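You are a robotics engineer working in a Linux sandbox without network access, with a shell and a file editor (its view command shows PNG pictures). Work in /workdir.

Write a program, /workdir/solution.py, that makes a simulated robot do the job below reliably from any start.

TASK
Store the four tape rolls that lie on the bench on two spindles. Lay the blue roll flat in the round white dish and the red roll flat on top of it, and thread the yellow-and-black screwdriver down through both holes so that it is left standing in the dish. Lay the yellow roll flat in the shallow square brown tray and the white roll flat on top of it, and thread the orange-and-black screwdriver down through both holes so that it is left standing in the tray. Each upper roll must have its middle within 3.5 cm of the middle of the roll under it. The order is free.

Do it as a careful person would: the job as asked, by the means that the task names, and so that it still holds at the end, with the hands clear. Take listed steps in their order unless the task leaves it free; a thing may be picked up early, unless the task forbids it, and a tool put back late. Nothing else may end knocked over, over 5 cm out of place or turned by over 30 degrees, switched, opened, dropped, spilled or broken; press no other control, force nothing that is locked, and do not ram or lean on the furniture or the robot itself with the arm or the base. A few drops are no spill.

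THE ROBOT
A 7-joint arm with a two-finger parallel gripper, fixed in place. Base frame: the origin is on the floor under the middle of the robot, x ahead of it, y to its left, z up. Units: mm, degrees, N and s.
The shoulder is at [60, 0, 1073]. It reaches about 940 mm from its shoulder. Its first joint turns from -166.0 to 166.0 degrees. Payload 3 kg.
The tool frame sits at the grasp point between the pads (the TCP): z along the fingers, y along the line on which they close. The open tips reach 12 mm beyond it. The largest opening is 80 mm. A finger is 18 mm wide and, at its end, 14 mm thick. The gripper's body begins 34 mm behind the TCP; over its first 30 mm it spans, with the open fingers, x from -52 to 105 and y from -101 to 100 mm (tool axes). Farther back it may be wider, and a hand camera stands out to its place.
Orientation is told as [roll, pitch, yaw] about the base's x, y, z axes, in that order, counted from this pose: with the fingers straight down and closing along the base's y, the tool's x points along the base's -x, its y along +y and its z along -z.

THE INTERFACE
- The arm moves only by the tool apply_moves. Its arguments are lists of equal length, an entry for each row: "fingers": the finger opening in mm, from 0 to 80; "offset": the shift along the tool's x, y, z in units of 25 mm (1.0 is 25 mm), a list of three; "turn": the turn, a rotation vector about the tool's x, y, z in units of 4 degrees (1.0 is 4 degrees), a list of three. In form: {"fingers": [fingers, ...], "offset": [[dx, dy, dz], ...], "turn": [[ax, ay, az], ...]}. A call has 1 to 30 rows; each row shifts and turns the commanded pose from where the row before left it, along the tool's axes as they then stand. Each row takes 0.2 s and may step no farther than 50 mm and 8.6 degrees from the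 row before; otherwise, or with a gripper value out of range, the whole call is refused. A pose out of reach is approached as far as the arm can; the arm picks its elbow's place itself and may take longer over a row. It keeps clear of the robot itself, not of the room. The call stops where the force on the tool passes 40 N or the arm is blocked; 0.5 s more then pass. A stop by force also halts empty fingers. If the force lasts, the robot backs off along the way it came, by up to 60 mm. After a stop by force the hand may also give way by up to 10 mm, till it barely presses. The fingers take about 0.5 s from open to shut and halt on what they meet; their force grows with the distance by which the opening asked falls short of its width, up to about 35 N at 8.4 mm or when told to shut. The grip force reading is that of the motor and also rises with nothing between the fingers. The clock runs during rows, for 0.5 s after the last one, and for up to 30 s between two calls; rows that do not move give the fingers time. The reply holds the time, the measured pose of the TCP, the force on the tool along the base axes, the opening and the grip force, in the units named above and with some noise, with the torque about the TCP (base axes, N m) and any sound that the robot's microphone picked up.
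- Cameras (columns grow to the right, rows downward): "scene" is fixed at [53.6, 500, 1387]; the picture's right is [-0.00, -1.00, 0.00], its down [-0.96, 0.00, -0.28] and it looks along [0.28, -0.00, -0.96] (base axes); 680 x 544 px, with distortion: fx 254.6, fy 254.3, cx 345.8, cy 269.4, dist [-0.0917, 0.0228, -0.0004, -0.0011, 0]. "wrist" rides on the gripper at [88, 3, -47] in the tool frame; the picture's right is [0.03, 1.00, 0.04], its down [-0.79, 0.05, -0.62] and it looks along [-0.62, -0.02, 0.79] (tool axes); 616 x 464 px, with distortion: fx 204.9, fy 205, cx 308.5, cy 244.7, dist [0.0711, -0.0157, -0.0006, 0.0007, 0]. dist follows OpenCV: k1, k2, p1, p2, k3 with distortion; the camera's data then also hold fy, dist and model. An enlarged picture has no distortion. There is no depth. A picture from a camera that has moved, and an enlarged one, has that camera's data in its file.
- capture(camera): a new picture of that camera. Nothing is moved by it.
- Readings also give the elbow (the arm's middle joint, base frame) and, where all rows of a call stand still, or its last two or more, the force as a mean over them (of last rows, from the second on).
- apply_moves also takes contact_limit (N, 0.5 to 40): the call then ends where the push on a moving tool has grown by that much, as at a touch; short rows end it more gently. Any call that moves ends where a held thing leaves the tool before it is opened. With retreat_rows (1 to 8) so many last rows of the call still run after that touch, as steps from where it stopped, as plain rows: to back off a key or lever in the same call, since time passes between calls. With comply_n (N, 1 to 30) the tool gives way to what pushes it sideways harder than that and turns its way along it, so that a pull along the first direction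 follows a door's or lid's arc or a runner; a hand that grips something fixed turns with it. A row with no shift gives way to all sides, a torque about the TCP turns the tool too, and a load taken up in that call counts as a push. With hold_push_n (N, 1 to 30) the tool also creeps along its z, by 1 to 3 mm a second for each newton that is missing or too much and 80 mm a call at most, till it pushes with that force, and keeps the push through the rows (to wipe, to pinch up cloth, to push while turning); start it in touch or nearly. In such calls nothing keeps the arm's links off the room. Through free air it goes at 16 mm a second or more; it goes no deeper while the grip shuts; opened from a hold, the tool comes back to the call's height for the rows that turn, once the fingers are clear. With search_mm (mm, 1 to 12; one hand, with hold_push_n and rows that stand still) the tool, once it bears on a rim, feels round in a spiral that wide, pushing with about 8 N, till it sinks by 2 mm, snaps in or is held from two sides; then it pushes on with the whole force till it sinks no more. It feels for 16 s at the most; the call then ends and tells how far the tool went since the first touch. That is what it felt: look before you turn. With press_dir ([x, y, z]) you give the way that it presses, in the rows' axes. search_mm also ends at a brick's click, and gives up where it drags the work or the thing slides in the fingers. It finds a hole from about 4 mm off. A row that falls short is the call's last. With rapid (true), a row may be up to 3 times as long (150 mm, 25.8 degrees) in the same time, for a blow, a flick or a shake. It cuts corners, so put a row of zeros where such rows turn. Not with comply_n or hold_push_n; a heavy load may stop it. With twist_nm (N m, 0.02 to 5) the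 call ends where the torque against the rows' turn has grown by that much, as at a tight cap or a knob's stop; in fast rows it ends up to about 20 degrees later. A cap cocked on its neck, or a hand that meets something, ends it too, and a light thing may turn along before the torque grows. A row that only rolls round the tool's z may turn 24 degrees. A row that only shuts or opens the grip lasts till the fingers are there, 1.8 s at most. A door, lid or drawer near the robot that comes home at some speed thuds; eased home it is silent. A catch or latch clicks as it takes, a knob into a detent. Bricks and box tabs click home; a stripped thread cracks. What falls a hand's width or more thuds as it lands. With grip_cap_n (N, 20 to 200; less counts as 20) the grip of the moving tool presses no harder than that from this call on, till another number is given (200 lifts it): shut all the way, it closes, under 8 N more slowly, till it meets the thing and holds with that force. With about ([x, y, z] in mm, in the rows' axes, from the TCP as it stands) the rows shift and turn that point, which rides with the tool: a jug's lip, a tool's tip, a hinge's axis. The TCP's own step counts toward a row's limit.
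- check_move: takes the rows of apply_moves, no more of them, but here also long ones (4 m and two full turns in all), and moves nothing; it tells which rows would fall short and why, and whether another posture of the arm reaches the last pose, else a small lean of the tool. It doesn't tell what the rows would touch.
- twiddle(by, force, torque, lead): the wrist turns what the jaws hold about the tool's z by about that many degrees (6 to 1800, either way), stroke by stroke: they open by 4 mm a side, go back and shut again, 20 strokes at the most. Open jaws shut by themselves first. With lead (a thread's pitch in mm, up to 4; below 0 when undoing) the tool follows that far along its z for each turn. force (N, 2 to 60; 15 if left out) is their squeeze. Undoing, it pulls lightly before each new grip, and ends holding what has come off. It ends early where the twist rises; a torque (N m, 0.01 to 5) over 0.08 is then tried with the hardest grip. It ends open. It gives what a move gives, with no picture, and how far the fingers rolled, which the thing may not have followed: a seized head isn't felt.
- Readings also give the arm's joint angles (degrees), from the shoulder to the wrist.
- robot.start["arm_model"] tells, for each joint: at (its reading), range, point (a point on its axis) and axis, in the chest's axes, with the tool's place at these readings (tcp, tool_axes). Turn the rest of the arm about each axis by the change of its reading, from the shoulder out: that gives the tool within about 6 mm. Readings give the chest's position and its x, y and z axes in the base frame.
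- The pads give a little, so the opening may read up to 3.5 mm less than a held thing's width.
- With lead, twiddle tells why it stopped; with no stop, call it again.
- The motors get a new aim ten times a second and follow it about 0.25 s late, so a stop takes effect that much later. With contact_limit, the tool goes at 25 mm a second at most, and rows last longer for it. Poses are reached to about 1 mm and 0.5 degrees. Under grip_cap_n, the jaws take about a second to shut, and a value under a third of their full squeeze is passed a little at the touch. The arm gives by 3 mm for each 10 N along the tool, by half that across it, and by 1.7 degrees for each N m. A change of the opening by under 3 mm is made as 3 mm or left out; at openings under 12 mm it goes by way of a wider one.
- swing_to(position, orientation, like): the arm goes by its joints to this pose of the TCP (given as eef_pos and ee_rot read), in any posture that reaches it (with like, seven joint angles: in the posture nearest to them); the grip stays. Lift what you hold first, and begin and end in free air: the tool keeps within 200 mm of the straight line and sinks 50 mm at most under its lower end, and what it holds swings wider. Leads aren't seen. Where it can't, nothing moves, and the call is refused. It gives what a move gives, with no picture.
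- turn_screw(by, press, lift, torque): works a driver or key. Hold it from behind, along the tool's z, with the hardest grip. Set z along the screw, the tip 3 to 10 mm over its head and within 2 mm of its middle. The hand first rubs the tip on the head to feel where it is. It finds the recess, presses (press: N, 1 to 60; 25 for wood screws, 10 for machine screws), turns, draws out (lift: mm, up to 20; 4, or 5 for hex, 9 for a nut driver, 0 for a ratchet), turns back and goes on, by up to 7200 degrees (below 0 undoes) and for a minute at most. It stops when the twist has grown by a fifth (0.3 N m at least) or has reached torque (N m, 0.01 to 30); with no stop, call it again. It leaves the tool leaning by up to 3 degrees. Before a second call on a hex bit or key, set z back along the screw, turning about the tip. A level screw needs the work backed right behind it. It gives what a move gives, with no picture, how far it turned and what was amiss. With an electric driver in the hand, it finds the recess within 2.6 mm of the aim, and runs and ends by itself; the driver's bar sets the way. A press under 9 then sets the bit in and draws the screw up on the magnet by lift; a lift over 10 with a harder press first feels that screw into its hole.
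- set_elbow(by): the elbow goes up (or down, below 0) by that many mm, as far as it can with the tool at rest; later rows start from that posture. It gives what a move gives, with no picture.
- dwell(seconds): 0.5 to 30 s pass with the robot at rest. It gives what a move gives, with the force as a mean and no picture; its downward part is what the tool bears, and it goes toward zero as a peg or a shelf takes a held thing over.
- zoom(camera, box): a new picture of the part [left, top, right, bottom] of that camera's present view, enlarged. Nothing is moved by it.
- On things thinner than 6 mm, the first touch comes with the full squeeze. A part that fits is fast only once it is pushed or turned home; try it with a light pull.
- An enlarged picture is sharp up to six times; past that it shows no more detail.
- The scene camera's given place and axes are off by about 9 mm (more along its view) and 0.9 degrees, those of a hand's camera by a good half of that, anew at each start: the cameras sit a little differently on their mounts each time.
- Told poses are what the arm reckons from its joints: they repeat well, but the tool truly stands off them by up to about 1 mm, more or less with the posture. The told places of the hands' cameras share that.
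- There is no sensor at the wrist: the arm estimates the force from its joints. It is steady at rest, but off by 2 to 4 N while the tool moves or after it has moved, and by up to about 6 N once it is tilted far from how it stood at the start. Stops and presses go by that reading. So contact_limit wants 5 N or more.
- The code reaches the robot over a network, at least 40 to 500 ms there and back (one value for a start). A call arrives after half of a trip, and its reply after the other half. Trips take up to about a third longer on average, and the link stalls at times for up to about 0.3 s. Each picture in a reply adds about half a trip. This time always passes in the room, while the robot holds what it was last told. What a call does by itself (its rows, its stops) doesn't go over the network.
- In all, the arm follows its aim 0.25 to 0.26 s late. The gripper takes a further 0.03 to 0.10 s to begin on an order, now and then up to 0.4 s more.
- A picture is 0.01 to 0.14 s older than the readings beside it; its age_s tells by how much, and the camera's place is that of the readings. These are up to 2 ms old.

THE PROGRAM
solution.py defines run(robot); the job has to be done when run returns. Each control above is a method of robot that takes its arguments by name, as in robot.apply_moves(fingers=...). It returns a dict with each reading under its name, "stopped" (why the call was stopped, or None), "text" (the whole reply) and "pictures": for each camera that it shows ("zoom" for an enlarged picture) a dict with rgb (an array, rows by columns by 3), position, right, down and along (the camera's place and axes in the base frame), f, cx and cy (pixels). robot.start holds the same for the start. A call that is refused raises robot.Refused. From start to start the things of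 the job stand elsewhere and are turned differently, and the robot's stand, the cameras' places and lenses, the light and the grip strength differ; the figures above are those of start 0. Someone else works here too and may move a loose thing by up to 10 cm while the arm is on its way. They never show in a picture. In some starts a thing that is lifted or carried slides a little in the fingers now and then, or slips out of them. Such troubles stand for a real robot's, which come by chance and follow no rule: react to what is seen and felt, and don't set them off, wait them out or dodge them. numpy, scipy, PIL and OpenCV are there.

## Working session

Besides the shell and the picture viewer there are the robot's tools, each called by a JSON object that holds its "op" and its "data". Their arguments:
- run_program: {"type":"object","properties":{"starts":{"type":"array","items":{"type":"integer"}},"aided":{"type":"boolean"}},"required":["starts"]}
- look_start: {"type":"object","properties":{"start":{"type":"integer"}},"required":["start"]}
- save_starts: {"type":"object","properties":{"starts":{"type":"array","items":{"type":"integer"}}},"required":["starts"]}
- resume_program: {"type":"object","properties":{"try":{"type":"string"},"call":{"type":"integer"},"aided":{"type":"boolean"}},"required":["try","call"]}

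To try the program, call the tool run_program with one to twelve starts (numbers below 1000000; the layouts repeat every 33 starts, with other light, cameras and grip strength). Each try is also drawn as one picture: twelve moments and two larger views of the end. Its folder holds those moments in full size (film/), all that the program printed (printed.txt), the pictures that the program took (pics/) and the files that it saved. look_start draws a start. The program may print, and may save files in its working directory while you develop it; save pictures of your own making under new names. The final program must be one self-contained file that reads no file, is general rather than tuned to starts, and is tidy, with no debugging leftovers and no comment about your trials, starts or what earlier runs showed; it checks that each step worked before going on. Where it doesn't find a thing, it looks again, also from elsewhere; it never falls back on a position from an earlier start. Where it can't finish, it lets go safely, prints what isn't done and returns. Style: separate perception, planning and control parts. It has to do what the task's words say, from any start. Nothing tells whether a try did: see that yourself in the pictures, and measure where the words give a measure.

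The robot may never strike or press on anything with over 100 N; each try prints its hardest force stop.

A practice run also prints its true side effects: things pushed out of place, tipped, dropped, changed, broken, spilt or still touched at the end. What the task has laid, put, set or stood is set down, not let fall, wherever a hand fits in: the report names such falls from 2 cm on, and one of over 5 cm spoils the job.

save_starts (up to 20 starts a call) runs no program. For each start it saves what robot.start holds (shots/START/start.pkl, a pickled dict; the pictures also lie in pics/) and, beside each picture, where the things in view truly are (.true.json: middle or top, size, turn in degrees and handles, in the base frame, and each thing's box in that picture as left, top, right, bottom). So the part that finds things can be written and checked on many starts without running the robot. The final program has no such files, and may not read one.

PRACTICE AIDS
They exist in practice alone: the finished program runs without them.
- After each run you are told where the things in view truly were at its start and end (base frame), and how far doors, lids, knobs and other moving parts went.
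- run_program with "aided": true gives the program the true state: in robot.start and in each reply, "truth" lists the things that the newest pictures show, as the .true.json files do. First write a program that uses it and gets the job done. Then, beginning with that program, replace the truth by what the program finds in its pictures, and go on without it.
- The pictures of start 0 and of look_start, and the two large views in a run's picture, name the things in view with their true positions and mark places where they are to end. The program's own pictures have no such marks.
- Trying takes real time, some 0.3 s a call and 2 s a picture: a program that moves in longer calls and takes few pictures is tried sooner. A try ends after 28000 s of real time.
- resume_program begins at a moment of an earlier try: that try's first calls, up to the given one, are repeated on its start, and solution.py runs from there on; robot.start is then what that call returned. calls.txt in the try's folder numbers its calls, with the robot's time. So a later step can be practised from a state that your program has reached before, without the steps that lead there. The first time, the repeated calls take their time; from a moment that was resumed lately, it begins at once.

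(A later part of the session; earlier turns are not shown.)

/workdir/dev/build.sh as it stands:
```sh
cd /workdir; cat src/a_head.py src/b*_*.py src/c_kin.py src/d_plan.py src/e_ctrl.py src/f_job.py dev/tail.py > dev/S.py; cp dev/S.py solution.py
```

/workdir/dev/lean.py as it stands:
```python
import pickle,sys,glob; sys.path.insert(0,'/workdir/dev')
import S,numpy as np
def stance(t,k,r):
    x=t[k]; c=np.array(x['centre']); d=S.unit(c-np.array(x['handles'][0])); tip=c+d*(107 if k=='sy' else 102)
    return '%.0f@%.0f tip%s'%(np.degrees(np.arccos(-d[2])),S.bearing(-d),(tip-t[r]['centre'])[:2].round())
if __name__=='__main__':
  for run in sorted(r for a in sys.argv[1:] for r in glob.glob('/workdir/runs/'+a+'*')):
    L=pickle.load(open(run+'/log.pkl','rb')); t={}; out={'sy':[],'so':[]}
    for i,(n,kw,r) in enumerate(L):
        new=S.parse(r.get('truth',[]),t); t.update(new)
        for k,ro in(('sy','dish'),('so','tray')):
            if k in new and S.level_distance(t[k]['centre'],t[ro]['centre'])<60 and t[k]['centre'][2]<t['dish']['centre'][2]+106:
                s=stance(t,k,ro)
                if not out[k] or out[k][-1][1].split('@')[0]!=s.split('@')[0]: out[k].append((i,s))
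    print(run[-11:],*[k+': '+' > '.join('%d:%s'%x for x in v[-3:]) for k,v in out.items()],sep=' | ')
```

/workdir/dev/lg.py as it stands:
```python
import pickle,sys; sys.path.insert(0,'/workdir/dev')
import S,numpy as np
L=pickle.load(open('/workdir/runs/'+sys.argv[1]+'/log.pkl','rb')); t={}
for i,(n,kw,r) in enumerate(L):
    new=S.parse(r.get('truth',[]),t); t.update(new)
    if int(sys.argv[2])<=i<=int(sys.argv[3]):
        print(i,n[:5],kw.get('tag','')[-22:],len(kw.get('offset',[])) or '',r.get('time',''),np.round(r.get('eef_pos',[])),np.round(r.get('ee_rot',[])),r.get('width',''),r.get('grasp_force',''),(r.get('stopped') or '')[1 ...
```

{"op": "run_program", "data": {"starts": [20,22,23,24,25,26,27,28,29,30,31,32], "aided": true}}

```text
start 20: the program ran to its end; ended at 943 s after 413 calls; force stops 0; side effects: screwdriver on the floor; picture: runs/018_start20/film.png
truly, at the start (base frame, mm): parcel tape roll middle [648.0, 168.0, 842.0], turned 32.0 degrees; trinket dish middle [615.0, 374.0, 830.0], turned -79.0 degrees; parcel tape roll middle [793.0, 52.0, 842.0], turned -130.0 degrees; flat screwdriver middle [222.0, 625.0, 833.0], turned -132.0 degrees; trinket dish top [615.0, 374.0, 826.0], turned -79.0 degrees; parcel tape roll middle [299.0, 558.0, 842.0], turned -141.0 degrees; brown tray top [468.0, 478.0, 821.0], turned -142.0 degrees; parcel tape roll middle [757.0, 254.0, 842.0], turned -85.0 degrees; cross screwdriver middle [187.0, 806.0, 833.0], turned 148.0 degrees; tray middle [468.0, 478.0, 833.0], turned -142.0 degrees
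truly, at the end (base frame, mm): parcel tape roll middle [615.0, 375.0, 866.0], turned 47.0 degrees; trinket dish middle [615.0, 374.0, 830.0], turned -79.0 degrees; parcel tape roll middle [616.0, 374.0, 914.0], turned 11.0 degrees; flat screwdriver middle [633.0, 368.0, 932.0], turned 160.0 degrees; parcel tape roll middle [468.0, 479.0, 846.0], turned -102.0 degrees; parcel tape roll middle [468.0, 481.0, 894.0], turned -128.0 degrees; cross screwdriver middle [-121.0, 303.0, 13.0], turned 62.0 degrees; tray middle [468.0, 478.0, 833.0], turned -142.0 degrees
truly, parts that move: order carton front flap turns from 0 (shut) to 170 (open) degrees: 127.9 at the start, 127.9 to 127.9 on the way, 127.9 at the end; barcode scanner power switch turns from -10 (shut) to 10 (open) degrees: -10 at the start, -10 to -10 on the way, -10 at the end; order carton right flap turns from 0 (shut) to 170 (open) degrees: 142.8 at the start, 142.8 to 142.8 on the way, 142.8 at the end; postal scale tare button slides from 0 (shut) to 3 (open) mm: -0 at the start, -0 to -0 on the way, -0 at the end; postal scale power switch turns from -10 (shut) to 10 (open) degrees: -10 at the start, -10 to -10 on the way, -10 at the end; order carton left flap turns from 0 (shut) to 170 (open) degrees: 130.1 at the start, 130.1 to 130.1 on the way, 130.1 at the end; label printer print button slides from 0 (shut) to 3 (open) mm: -0 at the start, -0 to -0 on the way, -0 at the end
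Setback: the blue roll has slipped out of the fingers.
Setback: the orange screwdriver has slid in the fingers.
Setback: the orange screwdriver has slipped out of the fingers.
Setback: the orange screwdriver has slipped out of the fingers.
Setback: the orange screwdriver is nowhere to be seen.
Setback: the orange screwdriver does not stay where it is.
Setback: the orange screwdriver does not stay where it is.
Setback: the orange screwdriver does not stay where it is.
Setback: the orange screwdriver does not stay where it is.
Setback: the orange screwdriver does not stay where it is.
Setback: the orange screwdriver does not stay where it is.
Not in place: orange screwdriver.

start 22: the program ran to its end; ended at 375 s after 167 calls; force stops 0; side effects: none; picture: runs/018_start22/film.png
truly, at the start (base frame, mm): parcel tape roll middle [657.0, 324.0, 846.0], turned 144.0 degrees; trinket dish middle [602.0, 452.0, 834.0], turned -124.0 degrees; parcel tape roll middle [724.0, 186.0, 846.0], turned 8.0 degrees; flat screwdriver middle [233.0, 743.0, 837.0], turned -141.0 degrees; trinket dish top [602.0, 452.0, 830.0], turned -124.0 degrees; parcel tape roll middle [276.0, 598.0, 846.0], turned 79.0 degrees; brown tray top [442.0, 549.0, 825.0], turned 56.0 degrees; parcel tape roll middle [776.0, 406.0, 846.0], turned -117.0 degrees; cross screwdriver middle [90.0, 828.0, 837.0], turned 143.0 degrees
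truly, at the end (base frame, mm): parcel tape roll middle [602.0, 452.0, 870.0], turned 170.0 degrees; trinket dish middle [602.0, 452.0, 834.0], turned -124.0 degrees; parcel tape roll middle [604.0, 452.0, 918.0], turned 113.0 degrees; flat screwdriver middle [622.0, 454.0, 936.0], turned -166.0 degrees; parcel tape roll middle [442.0, 550.0, 850.0], turned -25.0 degrees; brown tray top [442.0, 549.0, 825.0], turned 56.0 degrees; parcel tape roll middle [443.0, 549.0, 898.0], turned -117.0 degrees; cross screwdriver middle [474.0, 530.0, 923.0], turned 170.0 degrees; order carton front flap middle [746.0, 513.0, 980.0], turned to 127.6 degrees (shut 0.0, open 170.0); tray middle [442.0, 549.0, 837.0], turned 56.0 degrees
truly, parts that move: order carton front flap turns from 0 (shut) to 170 (open) degrees: 127.6 at the start, 127.6 to 127.6 on the way, 127.6 at the end; order carton left flap turns from 0 (shut) to 170 (open) degrees: 149.3 at the start, 149.3 to 149.3 on the way, 149.3 at the end; order carton right flap turns from 0 (shut) to 170 (open) degrees: 122.7 at the start, 122.7 to 122.7 on the way, 122.7 at the end; postal scale tare button slides from 0 (shut) to 3 (open) mm: -0 at the start, -0 to -0 on the way, -0 at the end; barcode scanner power switch turns from -10 (shut) to 10 (open) degrees: -10 at the start, -10 to -10 on the way, -10 at the end; postal scale power switch turns from -10 (shut) to 10 (open) degrees: -10 at the start, -10 to -10 on the way, -10 at the end; order carton back flap turns from 0 (shut) to 170 (open) degrees: 134.1 at the start, 134.1 to 134.1 on the way, 134.1 at the end
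Setback: the orange screwdriver has slipped out of the fingers.
Both spindles are complete.

start 23: the program ran to its end; ended at 361 s after 169 calls; force stops 0; side effects: none; picture: runs/018_start23/film.png
truly, at the start (base frame, mm): parcel tape roll middle [657.0, 178.0, 838.0], turned 14.0 degrees; trinket dish middle [619.0, 380.0, 826.0], turned -87.0 degrees; parcel tape roll middle [833.0, 57.0, 838.0], turned -145.0 degrees; flat screwdriver middle [291.0, 675.0, 829.0], turned -121.0 degrees; trinket dish top [619.0, 380.0, 822.0], turned -87.0 degrees; parcel tape roll middle [333.0, 568.0, 838.0], turned 106.0 degrees; brown tray top [493.0, 496.0, 817.0], turned -126.0 degrees; parcel tape roll middle [788.0, 259.0, 838.0], turned -43.0 degrees; cross screwdriver middle [168.0, 791.0, 829.0], turned 123.0 degrees; tray middle [493.0, 496.0, 829.0], turned -126.0 degrees
truly, at the end (base frame, mm): parcel tape roll middle [619.0, 380.0, 862.0], turned 123.0 degrees; trinket dish middle [619.0, 380.0, 826.0], turned -87.0 degrees; parcel tape roll middle [620.0, 380.0, 910.0], turned -97.0 degrees; flat screwdriver middle [637.0, 373.0, 928.0], turned 163.0 degrees; parcel tape roll middle [493.0, 495.0, 842.0], turned -177.0 degrees; parcel tape roll middle [496.0, 494.0, 890.0], turned -55.0 degrees; cross screwdriver middle [520.0, 477.0, 919.0], turned 151.0 degrees; tray middle [493.0, 496.0, 829.0], turned -126.0 degrees
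truly, parts that move: order carton right flap turns from 0 (shut) to 170 (open) degrees: 124.8 at the start, 124.8 to 124.8 on the way, 124.8 at the end; order carton front flap turns from 0 (shut) to 170 (open) degrees: 133.2 at the start, 133.2 to 133.2 on the way, 133.2 at the end; postal scale tare button slides from 0 (shut) to 3 (open) mm: -0 at the start, -0 to -0 on the way, -0 at the end; postal scale power switch turns from -10 (shut) to 10 (open) degrees: -10 at the start, -10 to -10 on the way, -10 at the end; barcode scanner power switch turns from -10 (shut) to 10 (open) degrees: -10 at the start, -10 to -10 on the way, -10 at the end; order carton back flap turns from 0 (shut) to 170 (open) degrees: 117.8 at the start, 117.8 to 117.8 on the way, 117.8 at the end
Setback: the white roll has slipped out of the fingers.
Both spindles are complete.

start 24: the program ran to its end; ended at 321 s after 159 calls; force stops 0; side effects: none; picture: runs/018_start24/film.png
truly, at the start (base frame, mm): parcel tape roll middle [510.0, 333.0, 842.0], turned 87.0 degrees; trinket dish middle [546.0, 493.0, 830.0], turned 157.0 degrees; parcel tape roll middle [630.0, 271.0, 842.0], turned -149.0 degrees; flat screwdriver middle [162.0, 700.0, 834.0], turned -124.0 degrees; trinket dish top [546.0, 493.0, 826.0], turned 157.0 degrees; parcel tape roll middle [238.0, 633.0, 842.0], turned -47.0 degrees; brown tray top [375.0, 540.0, 822.0], turned -141.0 degrees; parcel tape roll middle [694.0, 375.0, 842.0], turned -150.0 degrees; cross screwdriver middle [14.0, 844.0, 834.0], turned 139.0 degrees
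truly, at the end (base frame, mm): parcel tape roll middle [546.0, 492.0, 866.0], turned 134.0 degrees; trinket dish middle [546.0, 493.0, 830.0], turned 157.0 degrees; parcel tape roll middle [547.0, 493.0, 914.0], turned 168.0 degrees; flat screwdriver middle [564.0, 499.0, 933.0], turned -157.0 degrees; parcel tape roll middle [373.0, 541.0, 846.0], turned -16.0 degrees; brown tray top [375.0, 540.0, 822.0], turned -141.0 degrees; parcel tape roll middle [375.0, 541.0, 894.0], turned -148.0 degrees; cross screwdriver middle [406.0, 534.0, 921.0], turned 172.0 degrees; order carton front flap middle [732.0, 511.0, 973.0], turned to 135.7 degrees (shut 0.0, open 170.0); tray middle [375.0, 540.0, 833.0], turned -141.0 degrees
truly, parts that move: order carton front flap turns from 0 (shut) to 170 (open) degrees: 135.7 at the start, 135.7 to 135.7 on the way, 135.7 at the end; order carton left flap turns from 0 (shut) to 170 (open) degrees: 121.7 at the start, 121.7 to 121.7 on the way, 121.7 at the end; barcode scanner power switch turns from -10 (shut) to 10 (open) degrees: -10 at the start, -10 to -10 on the way, -10 at the end; postal scale tare button slides from 0 (shut) to 3 (open) mm: -0 at the start, -0 to -0 on the way, -0 at the end; postal scale power switch turns from -10 (shut) to 10 (open) degrees: -10 at the start, -10 to -10 on the way, -10 at the end; order carton right flap turns from 0 (shut) to 170 (open) degrees: 163.1 at the start, 163.1 to 163.1 on the way, 163.1 at the end; order carton back flap turns from 0 (shut) to 170 (open) degrees: 160.1 at the start, 160.1 to 160.1 on the way, 160.1 at the end
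Both spindles are complete.

start 25: the program ran to its end; ended at 300 s after 161 calls; force stops 0; side effects: none; picture: runs/018_start25/film.png
truly, at the start (base frame, mm): parcel tape roll middle [551.0, 277.0, 851.0], turned -48.0 degrees; trinket dish middle [549.0, 495.0, 839.0], turned 73.0 degrees; parcel tape roll middle [696.0, 208.0, 851.0], turned 22.0 degrees; flat screwdriver middle [141.0, 695.0, 843.0], turned -145.0 degrees; trinket dish top [549.0, 495.0, 835.0], turned 73.0 degrees; parcel tape roll middle [182.0, 596.0, 851.0], turned -41.0 degrees; brown tray top [336.0, 549.0, 831.0], turned 64.0 degrees; parcel tape roll middle [726.0, 433.0, 851.0], turned -30.0 degrees; cross screwdriver middle [63.0, 804.0, 843.0], turned 99.0 degrees; tray middle [336.0, 549.0, 842.0], turned 64.0 degrees
truly, at the end (base frame, mm): parcel tape roll middle [549.0, 495.0, 875.0], turned -133.0 degrees; trinket dish middle [550.0, 496.0, 839.0], turned 73.0 degrees; parcel tape roll middle [549.0, 496.0, 923.0], turned -178.0 degrees; flat screwdriver middle [566.0, 501.0, 942.0], turned -159.0 degrees; parcel tape roll middle [336.0, 550.0, 855.0], turned -30.0 degrees; brown tray top [336.0, 549.0, 831.0], turned 64.0 degrees; parcel tape roll middle [337.0, 550.0, 903.0], turned 61.0 degrees; cross screwdriver middle [365.0, 534.0, 930.0], turned 142.0 degrees; order carton front flap middle [663.0, 566.0, 962.0], turned to 167.9 degrees (shut 0.0, open 170.0); tray middle [336.0, 549.0, 842.0], turned 64.0 degrees
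truly, parts that move: order carton front flap turns from 0 (shut) to 170 (open) degrees: 167.9 at the start, 167.9 to 167.9 on the way, 167.9 at the end; order carton right flap turns from 0 (shut) to 170 (open) degrees: 129.8 at the start, 129.8 to 129.8 on the way, 129.8 at the end; order carton left flap turns from 0 (shut) to 170 (open) degrees: 155.7 at the start, 155.7 to 155.7 on the way, 155.7 at the end; postal scale tare button slides from 0 (shut) to 3 (open) mm: -0 at the start, -0 to -0 on the way, -0 at the end; postal scale power switch turns from -10 (shut) to 10 (open) degrees: -10 at the start, -10 to -10 on the way, -10 at the end; barcode scanner power switch turns from -10 (shut) to 10 (open) degrees: -10 at the start, -10 to -10 on the way, -10 at the end; order carton back flap turns from 0 (shut) to 170 (open) degrees: 163.3 at the start, 163.3 to 163.3 on the way, 163.3 at the end
Both spindles are complete.

start 26: the program ran to its end; ended at 355 s after 159 calls; force stops 0; side effects: none; picture: runs/018_start26/film.png
truly, at the start (base frame, mm): parcel tape roll middle [664.0, 169.0, 845.0], turned -142.0 degrees; trinket dish middle [659.0, 320.0, 833.0], turned 46.0 degrees; parcel tape roll middle [816.0, 4.0, 845.0], turned -77.0 degrees; flat screwdriver middle [353.0, 634.0, 837.0], turned -141.0 degrees; trinket dish top [659.0, 320.0, 829.0], turned 46.0 degrees; parcel tape roll middle [382.0, 532.0, 845.0], turned -145.0 degrees; brown tray top [538.0, 460.0, 825.0], turned -79.0 degrees; parcel tape roll middle [858.0, 236.0, 845.0], turned -146.0 degrees; cross screwdriver middle [286.0, 715.0, 837.0], turned -112.0 degrees
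truly, at the end (base frame, mm): parcel tape roll middle [659.0, 321.0, 869.0], turned -118.0 degrees; trinket dish middle [659.0, 320.0, 833.0], turned 46.0 degrees; parcel tape roll middle [660.0, 321.0, 917.0], turned 45.0 degrees; flat screwdriver middle [679.0, 322.0, 935.0], turned -174.0 degrees; parcel tape roll middle [537.0, 462.0, 849.0], turned -110.0 degrees; parcel tape roll middle [539.0, 463.0, 897.0], turned -150.0 degrees; cross screwdriver middle [569.0, 455.0, 924.0], turned -180.0 degrees; order carton left flap middle [791.0, 451.0, 974.0], turned to 131.0 degrees (shut 0.0, open 170.0)
truly, parts that move: order carton left flap turns from 0 (shut) to 170 (open) degrees: 131 at the start, 131 to 131 on the way, 131 at the end; order carton front flap turns from 0 (shut) to 170 (open) degrees: 141.4 at the start, 141.4 to 141.4 on the way, 141.4 at the end; order carton back flap turns from 0 (shut) to 170 (open) degrees: 136.1 at the start, 136.1 to 136.1 on the way, 136.1 at the end; barcode scanner power switch turns from -10 (shut) to 10 (open) degrees: -10 at the start, -10 to -10 on the way, -10 at the end; postal scale tare button slides from 0 (shut) to 3 (open) mm: -0 at the start, -0 to -0 on the way, -0 at the end; postal scale power switch turns from -10 (shut) to 10 (open) degrees: -10 at the start, -10 to -10 on the way, -10 at the end; label printer print button slides from 0 (shut) to 3 (open) mm: -0 at the start, -0 to -0 on the way, -0 at the end
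Both spindles are complete.

start 27: the program ran to its end; ended at 1587 s after 542 calls; force stops 0; side effects: order carton front was changed; picture: runs/018_start27/film.png
truly, at the start (base frame, mm): parcel tape roll middle [620.0, 259.0, 835.0], turned -130.0 degrees; trinket dish middle [562.0, 395.0, 823.0], turned 130.0 degrees; parcel tape roll middle [708.0, 151.0, 835.0], turned 49.0 degrees; flat screwdriver middle [191.0, 685.0, 826.0], turned -133.0 degrees; trinket dish top [562.0, 395.0, 819.0], turned 130.0 degrees; parcel tape roll middle [279.0, 586.0, 835.0], turned -150.0 degrees; brown tray top [436.0, 526.0, 814.0], turned -95.0 degrees; parcel tape roll middle [760.0, 413.0, 835.0], turned 99.0 degrees; cross screwdriver middle [65.0, 790.0, 826.0], turned 142.0 degrees
truly, at the end (base frame, mm): parcel tape roll middle [561.0, 395.0, 859.0], turned 177.0 degrees; trinket dish middle [562.0, 395.0, 823.0], turned 130.0 degrees; parcel tape roll middle [561.0, 395.0, 907.0], turned 90.0 degrees; flat screwdriver middle [580.0, 398.0, 925.0], turned -169.0 degrees; parcel tape roll middle [435.0, 527.0, 839.0], turned -135.0 degrees; brown tray top [436.0, 526.0, 814.0], turned -95.0 degrees; parcel tape roll middle [760.0, 413.0, 835.0], turned 99.0 degrees; cross screwdriver middle [65.0, 790.0, 826.0], turned 142.0 degrees; order carton left flap middle [649.0, 575.0, 966.0], turned to 126.2 degrees (shut 0.0, open 170.0)
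truly, parts that move: order carton front flap turns from 0 (shut) to 170 (open) degrees: 155.1 at the start, 154.7 to 169.3 on the way, 169.3 at the end; order carton left flap turns from 0 (shut) to 170 (open) degrees: 126.2 at the start, 126.2 to 126.2 on the way, 126.2 at the end; order carton right flap turns from 0 (shut) to 170 (open) degrees: 125.4 at the start, 125.4 to 125.4 on the way, 125.4 at the end; order carton back flap turns from 0 (shut) to 170 (open) degrees: 161.5 at the start, 161.5 to 161.5 on the way, 161.5 at the end; postal scale tare button slides from 0 (shut) to 3 (open) mm: -0 at the start, -0 to -0 on the way, -0 at the end; barcode scanner power switch turns from -10 (shut) to 10 (open) degrees: -10 at the start, -10 to -10 on the way, -10 at the end; postal scale power switch turns from -10 (shut) to 10 (open) degrees: -10 at the start, -10 to -10 on the way, -10 at the end
Setback: the white roll does not stay where it is.
Setback: the white roll does not stay where it is.
Setback: the white roll does not stay where it is.
Setback: the white roll does not stay where it is.
Setback: the white roll does not stay where it is.
Setback: the white roll does not stay where it is.
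Setback: the white roll does not stay where it is.
Setback: the white roll does not stay where it is.
Setback: the white roll does not stay where it is.
Setback: the white roll does not stay where it is.
Not in place: white roll, orange screwdriver.

start 28: the program ran to its end; ended at 353 s after 162 calls; force stops 0; side effects: none; picture: runs/018_start28/film.png
truly, at the start (base frame, mm): parcel tape roll middle [566.0, 367.0, 842.0], turned -136.0 degrees; trinket dish middle [500.0, 511.0, 830.0], turned -31.0 degrees; parcel tape roll middle [699.0, 281.0, 842.0], turned -57.0 degrees; flat screwdriver middle [143.0, 765.0, 833.0], turned -143.0 degrees; trinket dish top [500.0, 511.0, 826.0], turned -31.0 degrees; parcel tape roll middle [185.0, 642.0, 842.0], turned 124.0 degrees; brown tray top [392.0, 626.0, 821.0], turned -135.0 degrees; parcel tape roll middle [711.0, 441.0, 842.0], turned -109.0 degrees; cross screwdriver middle [63.0, 838.0, 833.0], turned 62.0 degrees; tray middle [392.0, 626.0, 833.0], turned -135.0 degrees; order carton front flap middle [716.0, 596.0, 968.0], turned to 143.0 degrees (shut 0.0, open 170.0)
truly, at the end (base frame, mm): parcel tape roll middle [501.0, 511.0, 866.0], turned 17.0 degrees; trinket dish middle [500.0, 511.0, 830.0], turned -31.0 degrees; parcel tape roll middle [502.0, 510.0, 914.0], turned -147.0 degrees; flat screwdriver middle [521.0, 507.0, 932.0], turned 170.0 degrees; trinket dish top [500.0, 511.0, 826.0], turned -31.0 degrees; parcel tape roll middle [392.0, 626.0, 846.0], turned 133.0 degrees; brown tray top [392.0, 626.0, 821.0], turned -135.0 degrees; parcel tape roll middle [392.0, 626.0, 894.0], turned -111.0 degrees; cross screwdriver middle [419.0, 611.0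, 922.0], turned 153.0 degrees
truly, parts that move: order carton front flap turns from 0 (shut) to 170 (open) degrees: 143 at the start, 143 to 143 on the way, 143 at the end; barcode scanner power switch turns from -10 (shut) to 10 (open) degrees: -10 at the start, -10 to -10 on the way, -10 at the end; postal scale tare button slides from 0 (shut) to 3 (open) mm: -0 at the start, -0 to -0 on the way, -0 at the end; postal scale power switch turns from -10 (shut) to 10 (open) degrees: -10 at the start, -10 to -10 on the way, -10 at the end; order carton left flap turns from 0 (shut) to 170 (open) degrees: 128.9 at the start, 128.9 to 128.9 on the way, 128.9 at the end; order carton right flap turns from 0 (shut) to 170 (open) degrees: 153.5 at the start, 153.5 to 153.5 on the way, 153.5 at the end
Both spindles are complete.

start 29: the program ran to its end; ended at 312 s after 158 calls; force stops 0; side effects: none; picture: runs/018_start29/film.png
truly, at the start (base frame, mm): parcel tape roll middle [662.0, 241.0, 853.0], turned -154.0 degrees; trinket dish middle [605.0, 427.0, 841.0], turned -69.0 degrees; parcel tape roll middle [838.0, 179.0, 853.0], turned -60.0 degrees; flat screwdriver middle [268.0, 762.0, 844.0], turned 137.0 degrees; trinket dish top [605.0, 427.0, 837.0], turned -69.0 degrees; parcel tape roll middle [281.0, 559.0, 853.0], turned -150.0 degrees; brown tray top [448.0, 525.0, 832.0], turned 47.0 degrees; parcel tape roll middle [820.0, 394.0, 853.0], turned 35.0 degrees; cross screwdriver middle [112.0, 790.0, 844.0], turned 127.0 degrees; tray middle [448.0, 525.0, 844.0], turned 47.0 degrees
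truly, at the end (base frame, mm): parcel tape roll middle [605.0, 428.0, 877.0], turned 71.0 degrees; trinket dish middle [604.0, 427.0, 841.0], turned -69.0 degrees; parcel tape roll middle [605.0, 427.0, 925.0], turned 90.0 degrees; flat screwdriver middle [624.0, 429.0, 943.0], turned -178.0 degrees; parcel tape roll middle [448.0, 526.0, 857.0], turned -175.0 degrees; brown tray top [448.0, 525.0, 832.0], turned 47.0 degrees; parcel tape roll middle [448.0, 525.0, 905.0], turned 33.0 degrees; cross screwdriver middle [471.0, 505.0, 933.0], turned 142.0 degrees; tray middle [448.0, 525.0, 844.0], turned 47.0 degrees
truly, parts that move: order carton front flap turns from 0 (shut) to 170 (open) degrees: 128.7 at the start, 128.7 to 128.7 on the way, 128.7 at the end; order carton right flap turns from 0 (shut) to 170 (open) degrees: 115.3 at the start, 115.3 to 115.3 on the way, 115.3 at the end; order carton left flap turns from 0 (shut) to 170 (open) degrees: 163.9 at the start, 163.9 to 163.9 on the way, 163.9 at the end; postal scale tare button slides from 0 (shut) to 3 (open) mm: -0 at the start, -0 to -0 on the way, -0 at the end; postal scale power switch turns from -10 (shut) to 10 (open) degrees: -10 at the start, -10 to -10 on the way, -10 at the end; barcode scanner power switch turns from -10 (shut) to 10 (open) degrees: -10 at the start, -10 to -10 on the way, -10 at the end; order carton back flap turns from 0 (shut) to 170 (open) degrees: 147.8 at the start, 147.8 to 147.8 on the way, 147.8 at the end
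Both spindles are complete.

start 30: the program ran to its end; ended at 396 s after 173 calls; force stops 0; side effects: none; picture: runs/018_start30/film.png
truly, at the start (base frame, mm): parcel tape roll middle [605.0, 266.0, 850.0], turned -39.0 degrees; trinket dish middle [670.0, 399.0, 838.0], turned 44.0 degrees; parcel tape roll middle [760.0, 151.0, 850.0], turned 100.0 degrees; flat screwdriver middle [372.0, 679.0, 842.0], turned -46.0 degrees; trinket dish top [670.0, 399.0, 834.0], turned 44.0 degrees; parcel tape roll middle [307.0, 563.0, 850.0], turned 122.0 degrees; brown tray top [456.0, 488.0, 830.0], turned -143.0 degrees; parcel tape roll middle [793.0, 347.0, 850.0], turned -150.0 degrees; cross screwdriver middle [204.0, 745.0, 842.0], turned -127.0 degrees
truly, at the end (base frame, mm): parcel tape roll middle [669.0, 400.0, 874.0], turned 25.0 degrees; trinket dish middle [670.0, 399.0, 838.0], turned 44.0 degrees; parcel tape roll middle [671.0, 400.0, 922.0], turned -21.0 degrees; flat screwdriver middle [650.0, 397.0, 940.0], turned -10.0 degrees; parcel tape roll middle [456.0, 490.0, 854.0], turned 177.0 degrees; brown tray top [456.0, 488.0, 830.0], turned -143.0 degrees; parcel tape roll middle [456.0, 490.0, 902.0], turned 78.0 degrees; cross screwdriver middle [488.0, 483.0, 929.0], turned 176.0 degrees; order carton front flap middle [770.0, 461.0, 981.0], turned to 134.8 degrees (shut 0.0, open 170.0); tray middle [456.0, 488.0, 841.0], turned -143.0 degrees
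truly, parts that move: order carton front flap turns from 0 (shut) to 170 (open) degrees: 134.8 at the start, 134.8 to 134.8 on the way, 134.8 at the end; order carton left flap turns from 0 (shut) to 170 (open) degrees: 150.7 at the start, 150.7 to 150.7 on the way, 150.7 at the end; order carton right flap turns from 0 (shut) to 170 (open) degrees: 114.3 at the start, 114.3 to 114.3 on the way, 114.3 at the end; postal scale tare button slides from 0 (shut) to 3 (open) mm: -0 at the start, -0 to -0 on the way, -0 at the end; barcode scanner power switch turns from -10 (shut) to 10 (open) degrees: -10 at the start, -10 to -10 on the way, -10 at the end; postal scale power switch turns from -10 (shut) to 10 (open) degrees: -10 at the start, -10 to -10 on the way, -10 at the end; order carton back flap turns from 0 (shut) to 170 (open) degrees: 112.6 at the start, 112.6 to 112.6 on the way, 112.6 at the end
Setback: there is no clear way to get a view.
Both spindles are complete.

start 31: the program ran to its end; ended at 283 s after 154 calls; force stops 0; side effects: none; picture: runs/018_start31/film.png
truly, at the start (base frame, mm): parcel tape roll middle [665.0, 238.0, 842.0], turned -148.0 degrees; trinket dish middle [649.0, 397.0, 830.0], turned -145.0 degrees; parcel tape roll middle [868.0, 74.0, 842.0], turned -25.0 degrees; flat screwdriver middle [266.0, 663.0, 834.0], turned -143.0 degrees; trinket dish top [649.0, 397.0, 826.0], turned -145.0 degrees; parcel tape roll middle [317.0, 559.0, 842.0], turned -71.0 degrees; brown tray top [504.0, 484.0, 822.0], turned -142.0 degrees; parcel tape roll middle [771.0, 315.0, 842.0], turned 157.0 degrees; cross screwdriver middle [169.0, 810.0, 834.0], turned 43.0 degrees
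truly, at the end (base frame, mm): parcel tape roll middle [648.0, 397.0, 866.0], turned 156.0 degrees; trinket dish middle [649.0, 397.0, 830.0], turned -145.0 degrees; parcel tape roll middle [648.0, 397.0, 914.0], turned 80.0 degrees; flat screwdriver middle [667.0, 400.0, 933.0], turned -169.0 degrees; parcel tape roll middle [504.0, 485.0, 846.0], turned -80.0 degrees; parcel tape roll middle [504.0, 486.0, 894.0], turned 117.0 degrees; cross screwdriver middle [527.0, 466.0, 923.0], turned 143.0 degrees; tray middle [504.0, 484.0, 833.0], turned -142.0 degrees
truly, parts that move: order carton front flap turns from 0 (shut) to 170 (open) degrees: 163.4 at the start, 163.4 to 163.4 on the way, 163.4 at the end; order carton right flap turns from 0 (shut) to 170 (open) degrees: 120.9 at the start, 120.9 to 120.9 on the way, 120.9 at the end; order carton left flap turns from 0 (shut) to 170 (open) degrees: 130.6 at the start, 130.6 to 130.6 on the way, 130.6 at the end; postal scale tare button slides from 0 (shut) to 3 (open) mm: -0 at the start, -0 to -0 on the way, -0 at the end; postal scale power switch turns from -10 (shut) to 10 (open) degrees: -10 at the start, -10 to -10 on the way, -10 at the end; barcode scanner power switch turns from -10 (shut) to 10 (open) degrees: -10 at the start, -10 to -10 on the way, -10 at the end
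Both spindles are complete.

start 32: the program ran to its end; ended at 379 s after 177 calls; force stops 0; side effects: none; picture: runs/018_start32/film.png
truly, at the start (base frame, mm): parcel tape roll middle [591.0, 280.0, 851.0], turned -114.0 degrees; trinket dish middle [595.0, 467.0, 839.0], turned 119.0 degrees; parcel tape roll middle [793.0, 155.0, 851.0], turned 180.0 degrees; flat screwdriver middle [188.0, 704.0, 843.0], turned -149.0 degrees; trinket dish top [595.0, 467.0, 835.0], turned 119.0 degrees; parcel tape roll middle [285.0, 576.0, 851.0], turned -89.0 degrees; brown tray top [446.0, 521.0, 831.0], turned -124.0 degrees; parcel tape roll middle [744.0, 374.0, 851.0], turned -85.0 degrees; cross screwdriver middle [119.0, 789.0, 843.0], turned -119.0 degrees; tray middle [446.0, 521.0, 842.0], turned -124.0 degrees
truly, at the end (base frame, mm): parcel tape roll middle [595.0, 467.0, 875.0], turned 4.0 degrees; trinket dish middle [595.0, 467.0, 839.0], turned 119.0 degrees; parcel tape roll middle [595.0, 466.0, 923.0], turned -136.0 degrees; flat screwdriver middle [614.0, 467.0, 941.0], turned -176.0 degrees; trinket dish top [595.0, 467.0, 835.0], turned 119.0 degrees; parcel tape roll middle [446.0, 522.0, 855.0], turned -49.0 degrees; brown tray top [446.0, 521.0, 831.0], turned -124.0 degrees; parcel tape roll middle [446.0, 523.0, 903.0], turned 77.0 degrees; cross screwdriver middle [477.0, 515.0, 932.0], turned 169.0 degrees; tray middle [446.0, 521.0, 842.0], turned -124.0 degrees
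truly, parts that move: order carton right flap turns from 0 (shut) to 170 (open) degrees: 159.6 at the start, 159.6 to 159.6 on the way, 159.6 at the end; order carton front flap turns from 0 (shut) to 170 (open) degrees: 128.6 at the start, 128.6 to 128.6 on the way, 128.6 at the end; barcode scanner power switch turns from -10 (shut) to 10 (open) degrees: -10 at the start, -10 to -10 on the way, -10 at the end; postal scale tare button slides from 0 (shut) to 3 (open) mm: -0 at the start, -0 to -0 on the way, -0 at the end; postal scale power switch turns from -10 (shut) to 10 (open) degrees: -10 at the start, -10 to -10 on the way, -10 at the end; order carton back flap turns from 0 (shut) to 170 (open) degrees: 153.1 at the start, 153.1 to 153.1 on the way, 153.1 at the end; order carton left flap turns from 0 (shut) to 170 (open) degrees: 132.2 at the start, 132.2 to 132.2 on the way, 132.2 at the end
Both spindles are complete.
```

```bash
cd /workdir; python3 dev/slides.py 018_start20 018_start22 018_start23 | cut -c1-330; python3 dev/sm.py 018 | cut -c1-170 | grep -v "stay where" | head -50
```

```text
018_start20 blue(20N) [53 OUT t2.0 d[ 0.  0. 34.]] blue(20N) [70 slide [-6.  0.  1.] t9.3 dz68 tilt0] yellow(21N) [84 slide [ 1. -0.  6.] t6.9 dz70 tilt0] red(20N) white(20N) [116 slide [-2.  0.  6.] t11.1 dz98 tilt2] [118 slide [-0. -0.  5.] t13.3 dz101 tilt1] sy(20N) so(20N) [152 slide [13.  1. 53.] t4.7 dz94 tilt27] [155 OUT 
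018_start22 blue(32N) yellow(32N) red(32N) white(32N) sy(32N) so(32N) [137 OUT t9.9 d[ 149. -164.  258.]] so(32N)
018_start23 blue(20N) yellow(20N) red(20N) white(20N) [103 OUT t7.5 d[-33. -12. 127.]] white(20N) sy(20N) so(20N)
018_start20 calls 413 marks 27 dB 0.8 off [1, 1, 1, 2] tilt 75 0
     53 stopped _pick_up/feel/_call stopped in row 8: the held thing left the tool; the commanded pose is now the m
     54 SLIP the blue roll has slipped out of the fingers
     153 SLIP the orange screwdriver has slid in the fingers
     155 stopped _put_aside/feel/_call stopped in row 2: the held thing left the tool; the commanded pose is now th
     156 SLIP the orange screwdriver has slipped out of the fingers
     167 stopped _thread/_call stopped in row 8: the held thing left the tool; the commanded pose is now the measur
     168 SLIP the orange screwdriver has slipped out of the fingers
     186 SETBACK the orange screwdriver is nowhere to be seen [ 483. -275. 1213.  -33.    0.   -3.]
018_start22 calls 167 marks 27 dB 0.6 off [0, 2, 1, 1] tilt 76 88
     137 stopped _thread/_call stopped in row 13: the held thing left the tool; the commanded pose is now the measu
     138 SLIP the orange screwdriver has slipped out of the fingers
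     COST 140:grip orange sd=509
018_start23 calls 169 marks 23 dB 1.3 off [0, 1, 1, 3] tilt 76 75
     103 stopped _lay/_call stopped in row 4: the held thing left the tool; the commanded pose is now the measured 
     104 SLIP the white roll has slipped out of the fingers
     ERR 168:sy=5
018_start24 calls 159 marks 25 dB 1.7 off [1, 1, 2, 2] tilt 76 69
     ERR 94:red=222
018_start25 calls 161 marks 23 dB 1.2 off [1, 1, 1, 1] tilt 76 69
     COST 94:grip white roll=605, 103:travel=462
018_start26 calls 159 marks 19 dB 0.6 off [1, 1, 2, 2] tilt 75 69
018_start27 calls 542 marks 28 dB 0.6 off [1, 0, 1, 344] tilt 76 0
     NONE 100:white 102:white 106:white 108:white 112:white 114:white 118:white 120:white 124:white 126:white 131:white 134:white 142:white 144:white
     COST 98:grip white roll=1270, 98:travel=522, 104:grip white roll=1286, 104:travel=503, 110:grip white roll=1292, 110:travel=498, 116:grip white roll=1281, 116:travel
018_start28 calls 162 marks 27 dB -2.2 off [1, 1, 0, 0] tilt 75 74
     ERR 121:red=6 158:so=10 159:so=7
018_start29 calls 158 marks 23 dB 0.3 off [1, 1, 1, 1] tilt 76 74
     72 stopped _lay/_set_down/feel/_call stopped in row 6: the force on the tool changed by as much as was asked; 
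018_start30 calls 173 marks 28 dB 1.1 off [1, 2, 2, 0] tilt 88 69
     131 SETBACK there is no clear way to get a view [ 637.  358. 1104.  -90.   11.   90.]
     141 stopped _pick_up_driver/_fetch/_set_down/feel/_call stopped in row 6: the force on the tool changed by as 
     ERR 94:red=249
     COST 94:grip white roll=320, 103:travel=347, 131:get a view=inf, 132:grip orange sd=inf
018_start31 calls 154 marks 26 dB 1.3 off [1, 0, 1, 1] tilt 76 74
018_start32 calls 177 marks 21 dB 0.2 off [0, 1, 1, 1] tilt 75 72
     145 stopped _pick_up_driver/_fetch/_set_down/feel/_call stopped in row 5: the force on the tool changed by as 
     NONE 105:yellow
     ERR 62:blue=48
     COST 137:grip orange sd=inf
```

```bash
cd /workdir && python3 dev/lg.py 018_start20 150 172 so | grep -v captu | cut -c1-175; python3 dev/lg.py 018_start22 134 139 so | grep -v captu| cut -c1-175;  python3 dev/lg.py 015_start11 145 149 so | grep -v captu| cut -c1-175; python3 dev/lg.py 015_start5 135 139 so | grep -v captu| cut -c1-175; python3 dev/lean.py 018 | cut -c1-14,70-220
```

```text
150 apply k_up/_seize/feel/_call 10 284.0 [243. 771. 836.] [ -0.   2. 147.] 45.5 0.0  (187, 806, 833, 148, 0) 
151 apply k_up/_seize/grip/_call 3 285.5 [243. 771. 836.] [ -0.   2. 147.] 32.9 19.8  (187, 807, 833, 148, 0) 
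152 apply er/_pick_up/feel/_call 20 290.2 [239. 774. 930.] [  0.   2. 149.] 27.4 18.1  (193, 800, 875, 150, 27) 
154 apply _put_aside/_call 3 292.1 [243. 771. 930.] [ -1.   2. 147.] 27.4 18.2  (198, 798, 875, 148, 28) 
155 apply _put_aside/feel/_call 16 292.9 [242. 771. 922.] [ -0.   2. 147.] 0.0 15.2 row 2: the held thing left the too (169, 736, 835, 142, 32) 
156 dwell _put_aside/feel/_call  294.1 [242. 771. 922.] [ -1.   2. 147.] 0.0 15.2  (148, 715, 825, 129, 173) 
157 apply find/_call 20 299.1 [ 110.  750. 1066.] [ -0. -15.  24.] 0.0 14.9  (148, 715, 825, 129, 173) 
159 apply /_pick_up/_seize/_call 18 305.0 [186. 669. 931.] [  0.   2. 130.] 44.8 0.1  (148, 715, 825, 129, 173) 
161 apply /_pick_up/_seize/_call 4 307.2 [188. 666. 870.] [ -0.   2. 130.] 44.8 0.1  (148, 715, 825, 129, 173) 
163 apply k_up/_seize/feel/_call 10 310.7 [190. 664. 835.] [  0.   2. 128.] 44.8 0.0  (148, 715, 825, 129, 173) 
164 apply k_up/_seize/grip/_call 3 312.2 [190. 664. 835.] [  0.   2. 128.] 33.3 19.7  (148, 715, 826, 129, 173) 
165 apply er/_pick_up/feel/_call 21 317.1 [186. 668. 930.] [  0.   2. 130.] 33.3 20.2  (143, 717, 921, 131, 173) 
167 apply _thread/_call 13 320.1 [239. 601. 999.] [ -0.  29. 147.] 0.0 15.9 row 8: the held thing left the too (71, 611, 813, 90, 51) 
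168 dwell _thread/_call  321.3 [239. 601. 999.] [ -0.  29. 147.] 0.0 16.2  (-53, 216, 89, 144, 64) ['heard: thud']
169 apply find/_call 24 327.1 [ 110.  582. 1067.] [  0. -15.  22.] 0.0 15.5  (-121, 303, 13, 62, 0) 
171 apply find/_call 18 333.5 [ 243.  453. 1121.] [  0. -15. 102.] 0.0 16.1  (-121, 303, 13, 62, 0) 
134 apply k_up/_seize/grip/_call 3 290.7 [144. 788. 840.] [ -0.   2. 143.] 32.8 31.6  (90, 828, 837, 143, 0) 
135 apply er/_pick_up/feel/_call 20 295.7 [141. 793. 933.] [  0.   2. 144.] 32.8 32.0  (86, 831, 930, 145, 1) 
137 apply _thread/_call 14 300.6 [ 292.  625. 1098.] [ -0.  47. 154.] 0.0 22.3 row 13: the held thing left the to (256, 629, 832, 144, 114) 
138 dwell _thread/_call  302.0 [ 293.  625. 1097.] [ -0.  47. 154.] 0.0 21.5  (256, 628, 833, 144, 115) 
139 apply find/_call 22 307.4 [ 232.  598. 1084.] [ -0. -15.  47.] 0.0 22.1  (256, 628, 833, 144, 115) 
145 apply k_up/_seize/grip/_call 3 331.9 [223. 749. 839.] [  0.   2. 153.] 32.6 37.9  (166, 778, 837, 154, 0) 
146 apply _pick_up/feel/_call 20 336.8 [220. 752. 934.] [  0.   2. 154.] 32.6 37.6  (162, 780, 932, 154, 0) 
147 apply _thread/_call 10 340.3 [ 307.  597. 1053.] [  0.  50. 135.] 0.0 29.4 row 10: the held thing left the to (285, 585, 839, 126, 136) 
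148 dwell _thread/_call  341.8 [ 307.  597. 1053.] [  0.  50. 135.] 0.0 29.7  (278, 582, 829, 124, 173) 
149 apply find/_call 22 347.5 [ 251.  577. 1084.] [  0. -15.  44.] 0.0 29.4  (278, 582, 829, 124, 173) 
135 apply k_up/_seize/grip/_call 3 278.9 [680. 404. 833.] [  0.   2. -44.] 32.8 22.0  (727, 359, 832, -44, 0) 
136 apply _pick_up/feel/_call 21 283.8 [683. 402. 929.] [ -0.   2. -46.] 32.8 22.1  (728, 355, 928, -46, 0) 
137 apply _thread/_call 30 285.9 [ 682.  401. 1006.] [  0.   2. -46.] 0.0 15.4 row 4: the held thing left the too (839, 403, 824, -78, 172) 
138 dwell _thread/_call  287.2 [ 682.  401. 1006.] [  0.   2. -46.] 0.0 15.5  (839, 403, 824, -75, 173) 
139 apply find/_call 5 289.0 [ 663.  393. 1078.] [ -0. -15. -25.] 0.0 15.9  (839, 403, 824, -75, 173) 
018_start20 | 
018_start22 | :14@16 tip[-5. -6.] | so: 154:4@34 tip[ 10. -16.] > 156:11@-10 tip[ 10. -17.] > 157:18@-10 tip[  1. -14.]
018_start23 | o: 157:6@-18 tip[ 1. -7.] > 159:16@-27 tip[ 2. -6.]
018_start24 | 7:15@23 tip[-7. -5.] | so: 147:16@-18 tip[ 1. -1.] > 148:18@-10 tip[-1. -3.] > 149:22@-8 tip[-7. -1.]
018_start25 | 129:16@22 tip[-11.  -6.] | so: 148:7@-39 tip[3. 2.] > 150:16@-27 tip[ 3. -1.] > 151:22@-37 tip[-1.  8.]
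018_start26 | :15@4 tip[-8.  0.] | so: 146:6@-9 tip[3. 1.] > 148:17@-7 tip[ 2. -0.] > 149:22@-0 tip[-7. -5.]
018_start27 | :15@11 tip[-8. -2.] | so: 
018_start28 | o: 148:8@-23 tip[-2. -2.] > 149:7@-27 tip[ 1. -2.] > 150:17@-25 tip[ 0. -3.]
018_start29 | 6:15@-0 tip[-8.  2.] | so: 145:7@-39 tip[ 1. -2.] > 147:16@-40 tip[ 1. -2.]
018_start30 | 129:11@165 tip[-0. -7.] | so: 159:6@-9 tip[2. 1.] > 161:17@-11 tip[1. 2.] > 162:22@-3 tip[-6. -3.]
018_start31 | 124:14@12 tip[-7. -2.] | so: 142:7@-34 tip[-2.  1.] > 144:17@-38 tip[-0.  0.]
018_start32 | > 165:17@-7 tip[ 0. -2.] > 166:18@-13 tip[-0.  1.]
```

```bash
cd /workdir && cat dev/exp.sh; cat /tmp/exp.py | head -20; python3 dev/lg.py 018_start26 141 150 so white yellow | grep -v captu | cut -c1-200; grep -h " down \[" runs/018_start2[3-9]/dev.txt | tr '\n' ' '
```

```text
# builds solution.py = library + dev tail + the experiment in /tmp/exp.py (defines experiment(spy, arm, show))
cd /workdir; sh dev/build.sh; cat /tmp/exp.py >> solution.py; cat >> solution.py <<'EOT'
def run(robot):
    spy=Spy(robot); arm=Arm(spy)
    def show(*keys): print(spy.log[-1][2].get('time'),arm.pose.round(),arm.width,*[(*map(int,x['centre']),int(x['yaw']),x.get('tilt')) for k in keys for x in [spy.t[k]]])
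    experiment(spy,arm,show)
EOT
def experiment(spy,arm,show):
    arm.opening=38.0; c=np.array(spy.t['red']['centre'],float); yaw=75
    g=make_pose(c+10*UP+43.5*heading(yaw-90),yaw)
    arm.move(shifted(g,45*UP)); arm.feel(g); arm.grip(0); show('red')
    print(arm._follow([shifted(arm.pose,81*UP)],18)); show('red'); arm.pause(1.5); show('red')
141 apply _thread/_call 19 309.8 [ 382.  489. 1107.] [  0.  50. 170.] 32.4 42.9  (337, 497, 1060, 170, 44) (538, 463, 897, -150, 0) (537, 462, 849, -110, 0) 
143 apply _thread/_call 9 314.0 [ 548.  460. 1119.] [-81.  90.  88.] 32.4 43.4  (543, 462, 1053, 166, 84) (538, 463, 897, -150, 0) (537, 462, 849, -110, 0) 
145 apply _thread/feel/_call 23 320.1 [ 558.  458. 1006.] [-135.   90.   35.] 32.4 42.6  (552, 460, 941, 169, 84) (538, 463, 897, -150, 0) (537, 462, 849, -110, 0) 
146 apply _thread/feel/_call 17 323.5 [557. 458. 993.] [-134.   90.   36.] 32.4 42.9 row 12: the force on the tool chan (552, 459, 928, 169, 84) (538, 463, 897, -150, 0) (537, 462, 849, -110, 0) 
147 dwell _thread/feel/_call  324.9 [557. 458. 993.] [-132.   90.   37.] 32.4 42.8  (552, 459, 928, 169, 84) (538, 463, 897, -150, 0) (537, 462, 849, -110, 0) 
148 apply _thread/_call 8 327.4 [586. 454. 989.] [ -1.  80. 169.] 32.4 43.1  (569, 456, 926, 170, 74) (538, 463, 897, -150, 0) (537, 462, 849, -110, 0) 
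149 apply ead/_let_go/grip/_call 3 329.1 [585. 453. 989.] [ -2.  80. 168.] 43.4 0.1  (569, 455, 924, -180, 69) (539, 463, 897, -150, 0) (537, 462, 849, -110, 0) 
150 apply _thread/grip/_call 3 330.8 [585. 453. 989.] [ -2.  80. 168.] 62.4 0.0  (569, 455, 924, -180, 69) (539, 463, 897, -150, 0) (537, 462, 849, -110, 0) 
137 down [0.3 0.2 1.5 0.1 0.2 0. ] 158 down [ 0.1 -0.6  1.3 -0.1  0.1 -0.1] 125 down [ 0.5  0.3  1.5 -0.1 -0.1  0.2] 146 down [-0.4 -0.3  0.5  0.1 -0.2  0. ] 127 down [-0.1  0.2  0.9 -0.3 -0.1 -0. ] 149 down [-0.9 -0.2  0.7 -0.2 -0.2  0.1] 125 down [ 0.3  0.8  3.8 -0.1 -0.3  0. ] 147 down [ 0.3  0.1  1.5 -0.1  0.   0. ] 530 down [ 0.  -0.4  1.9 -0.4 -0.2  0. ] 126 down [-0.5 -0.2  3.8 -0.5  0.2  0.1] 149 down [-0.1 -0.5  2.8  0.1  0.  -0.2] 124 down [ 0.2 -0.2  1.5  0.3  0.2 -0.1] 146 down [-0.  -0.4  1.5  0.1 -0.1  0.2] 
```

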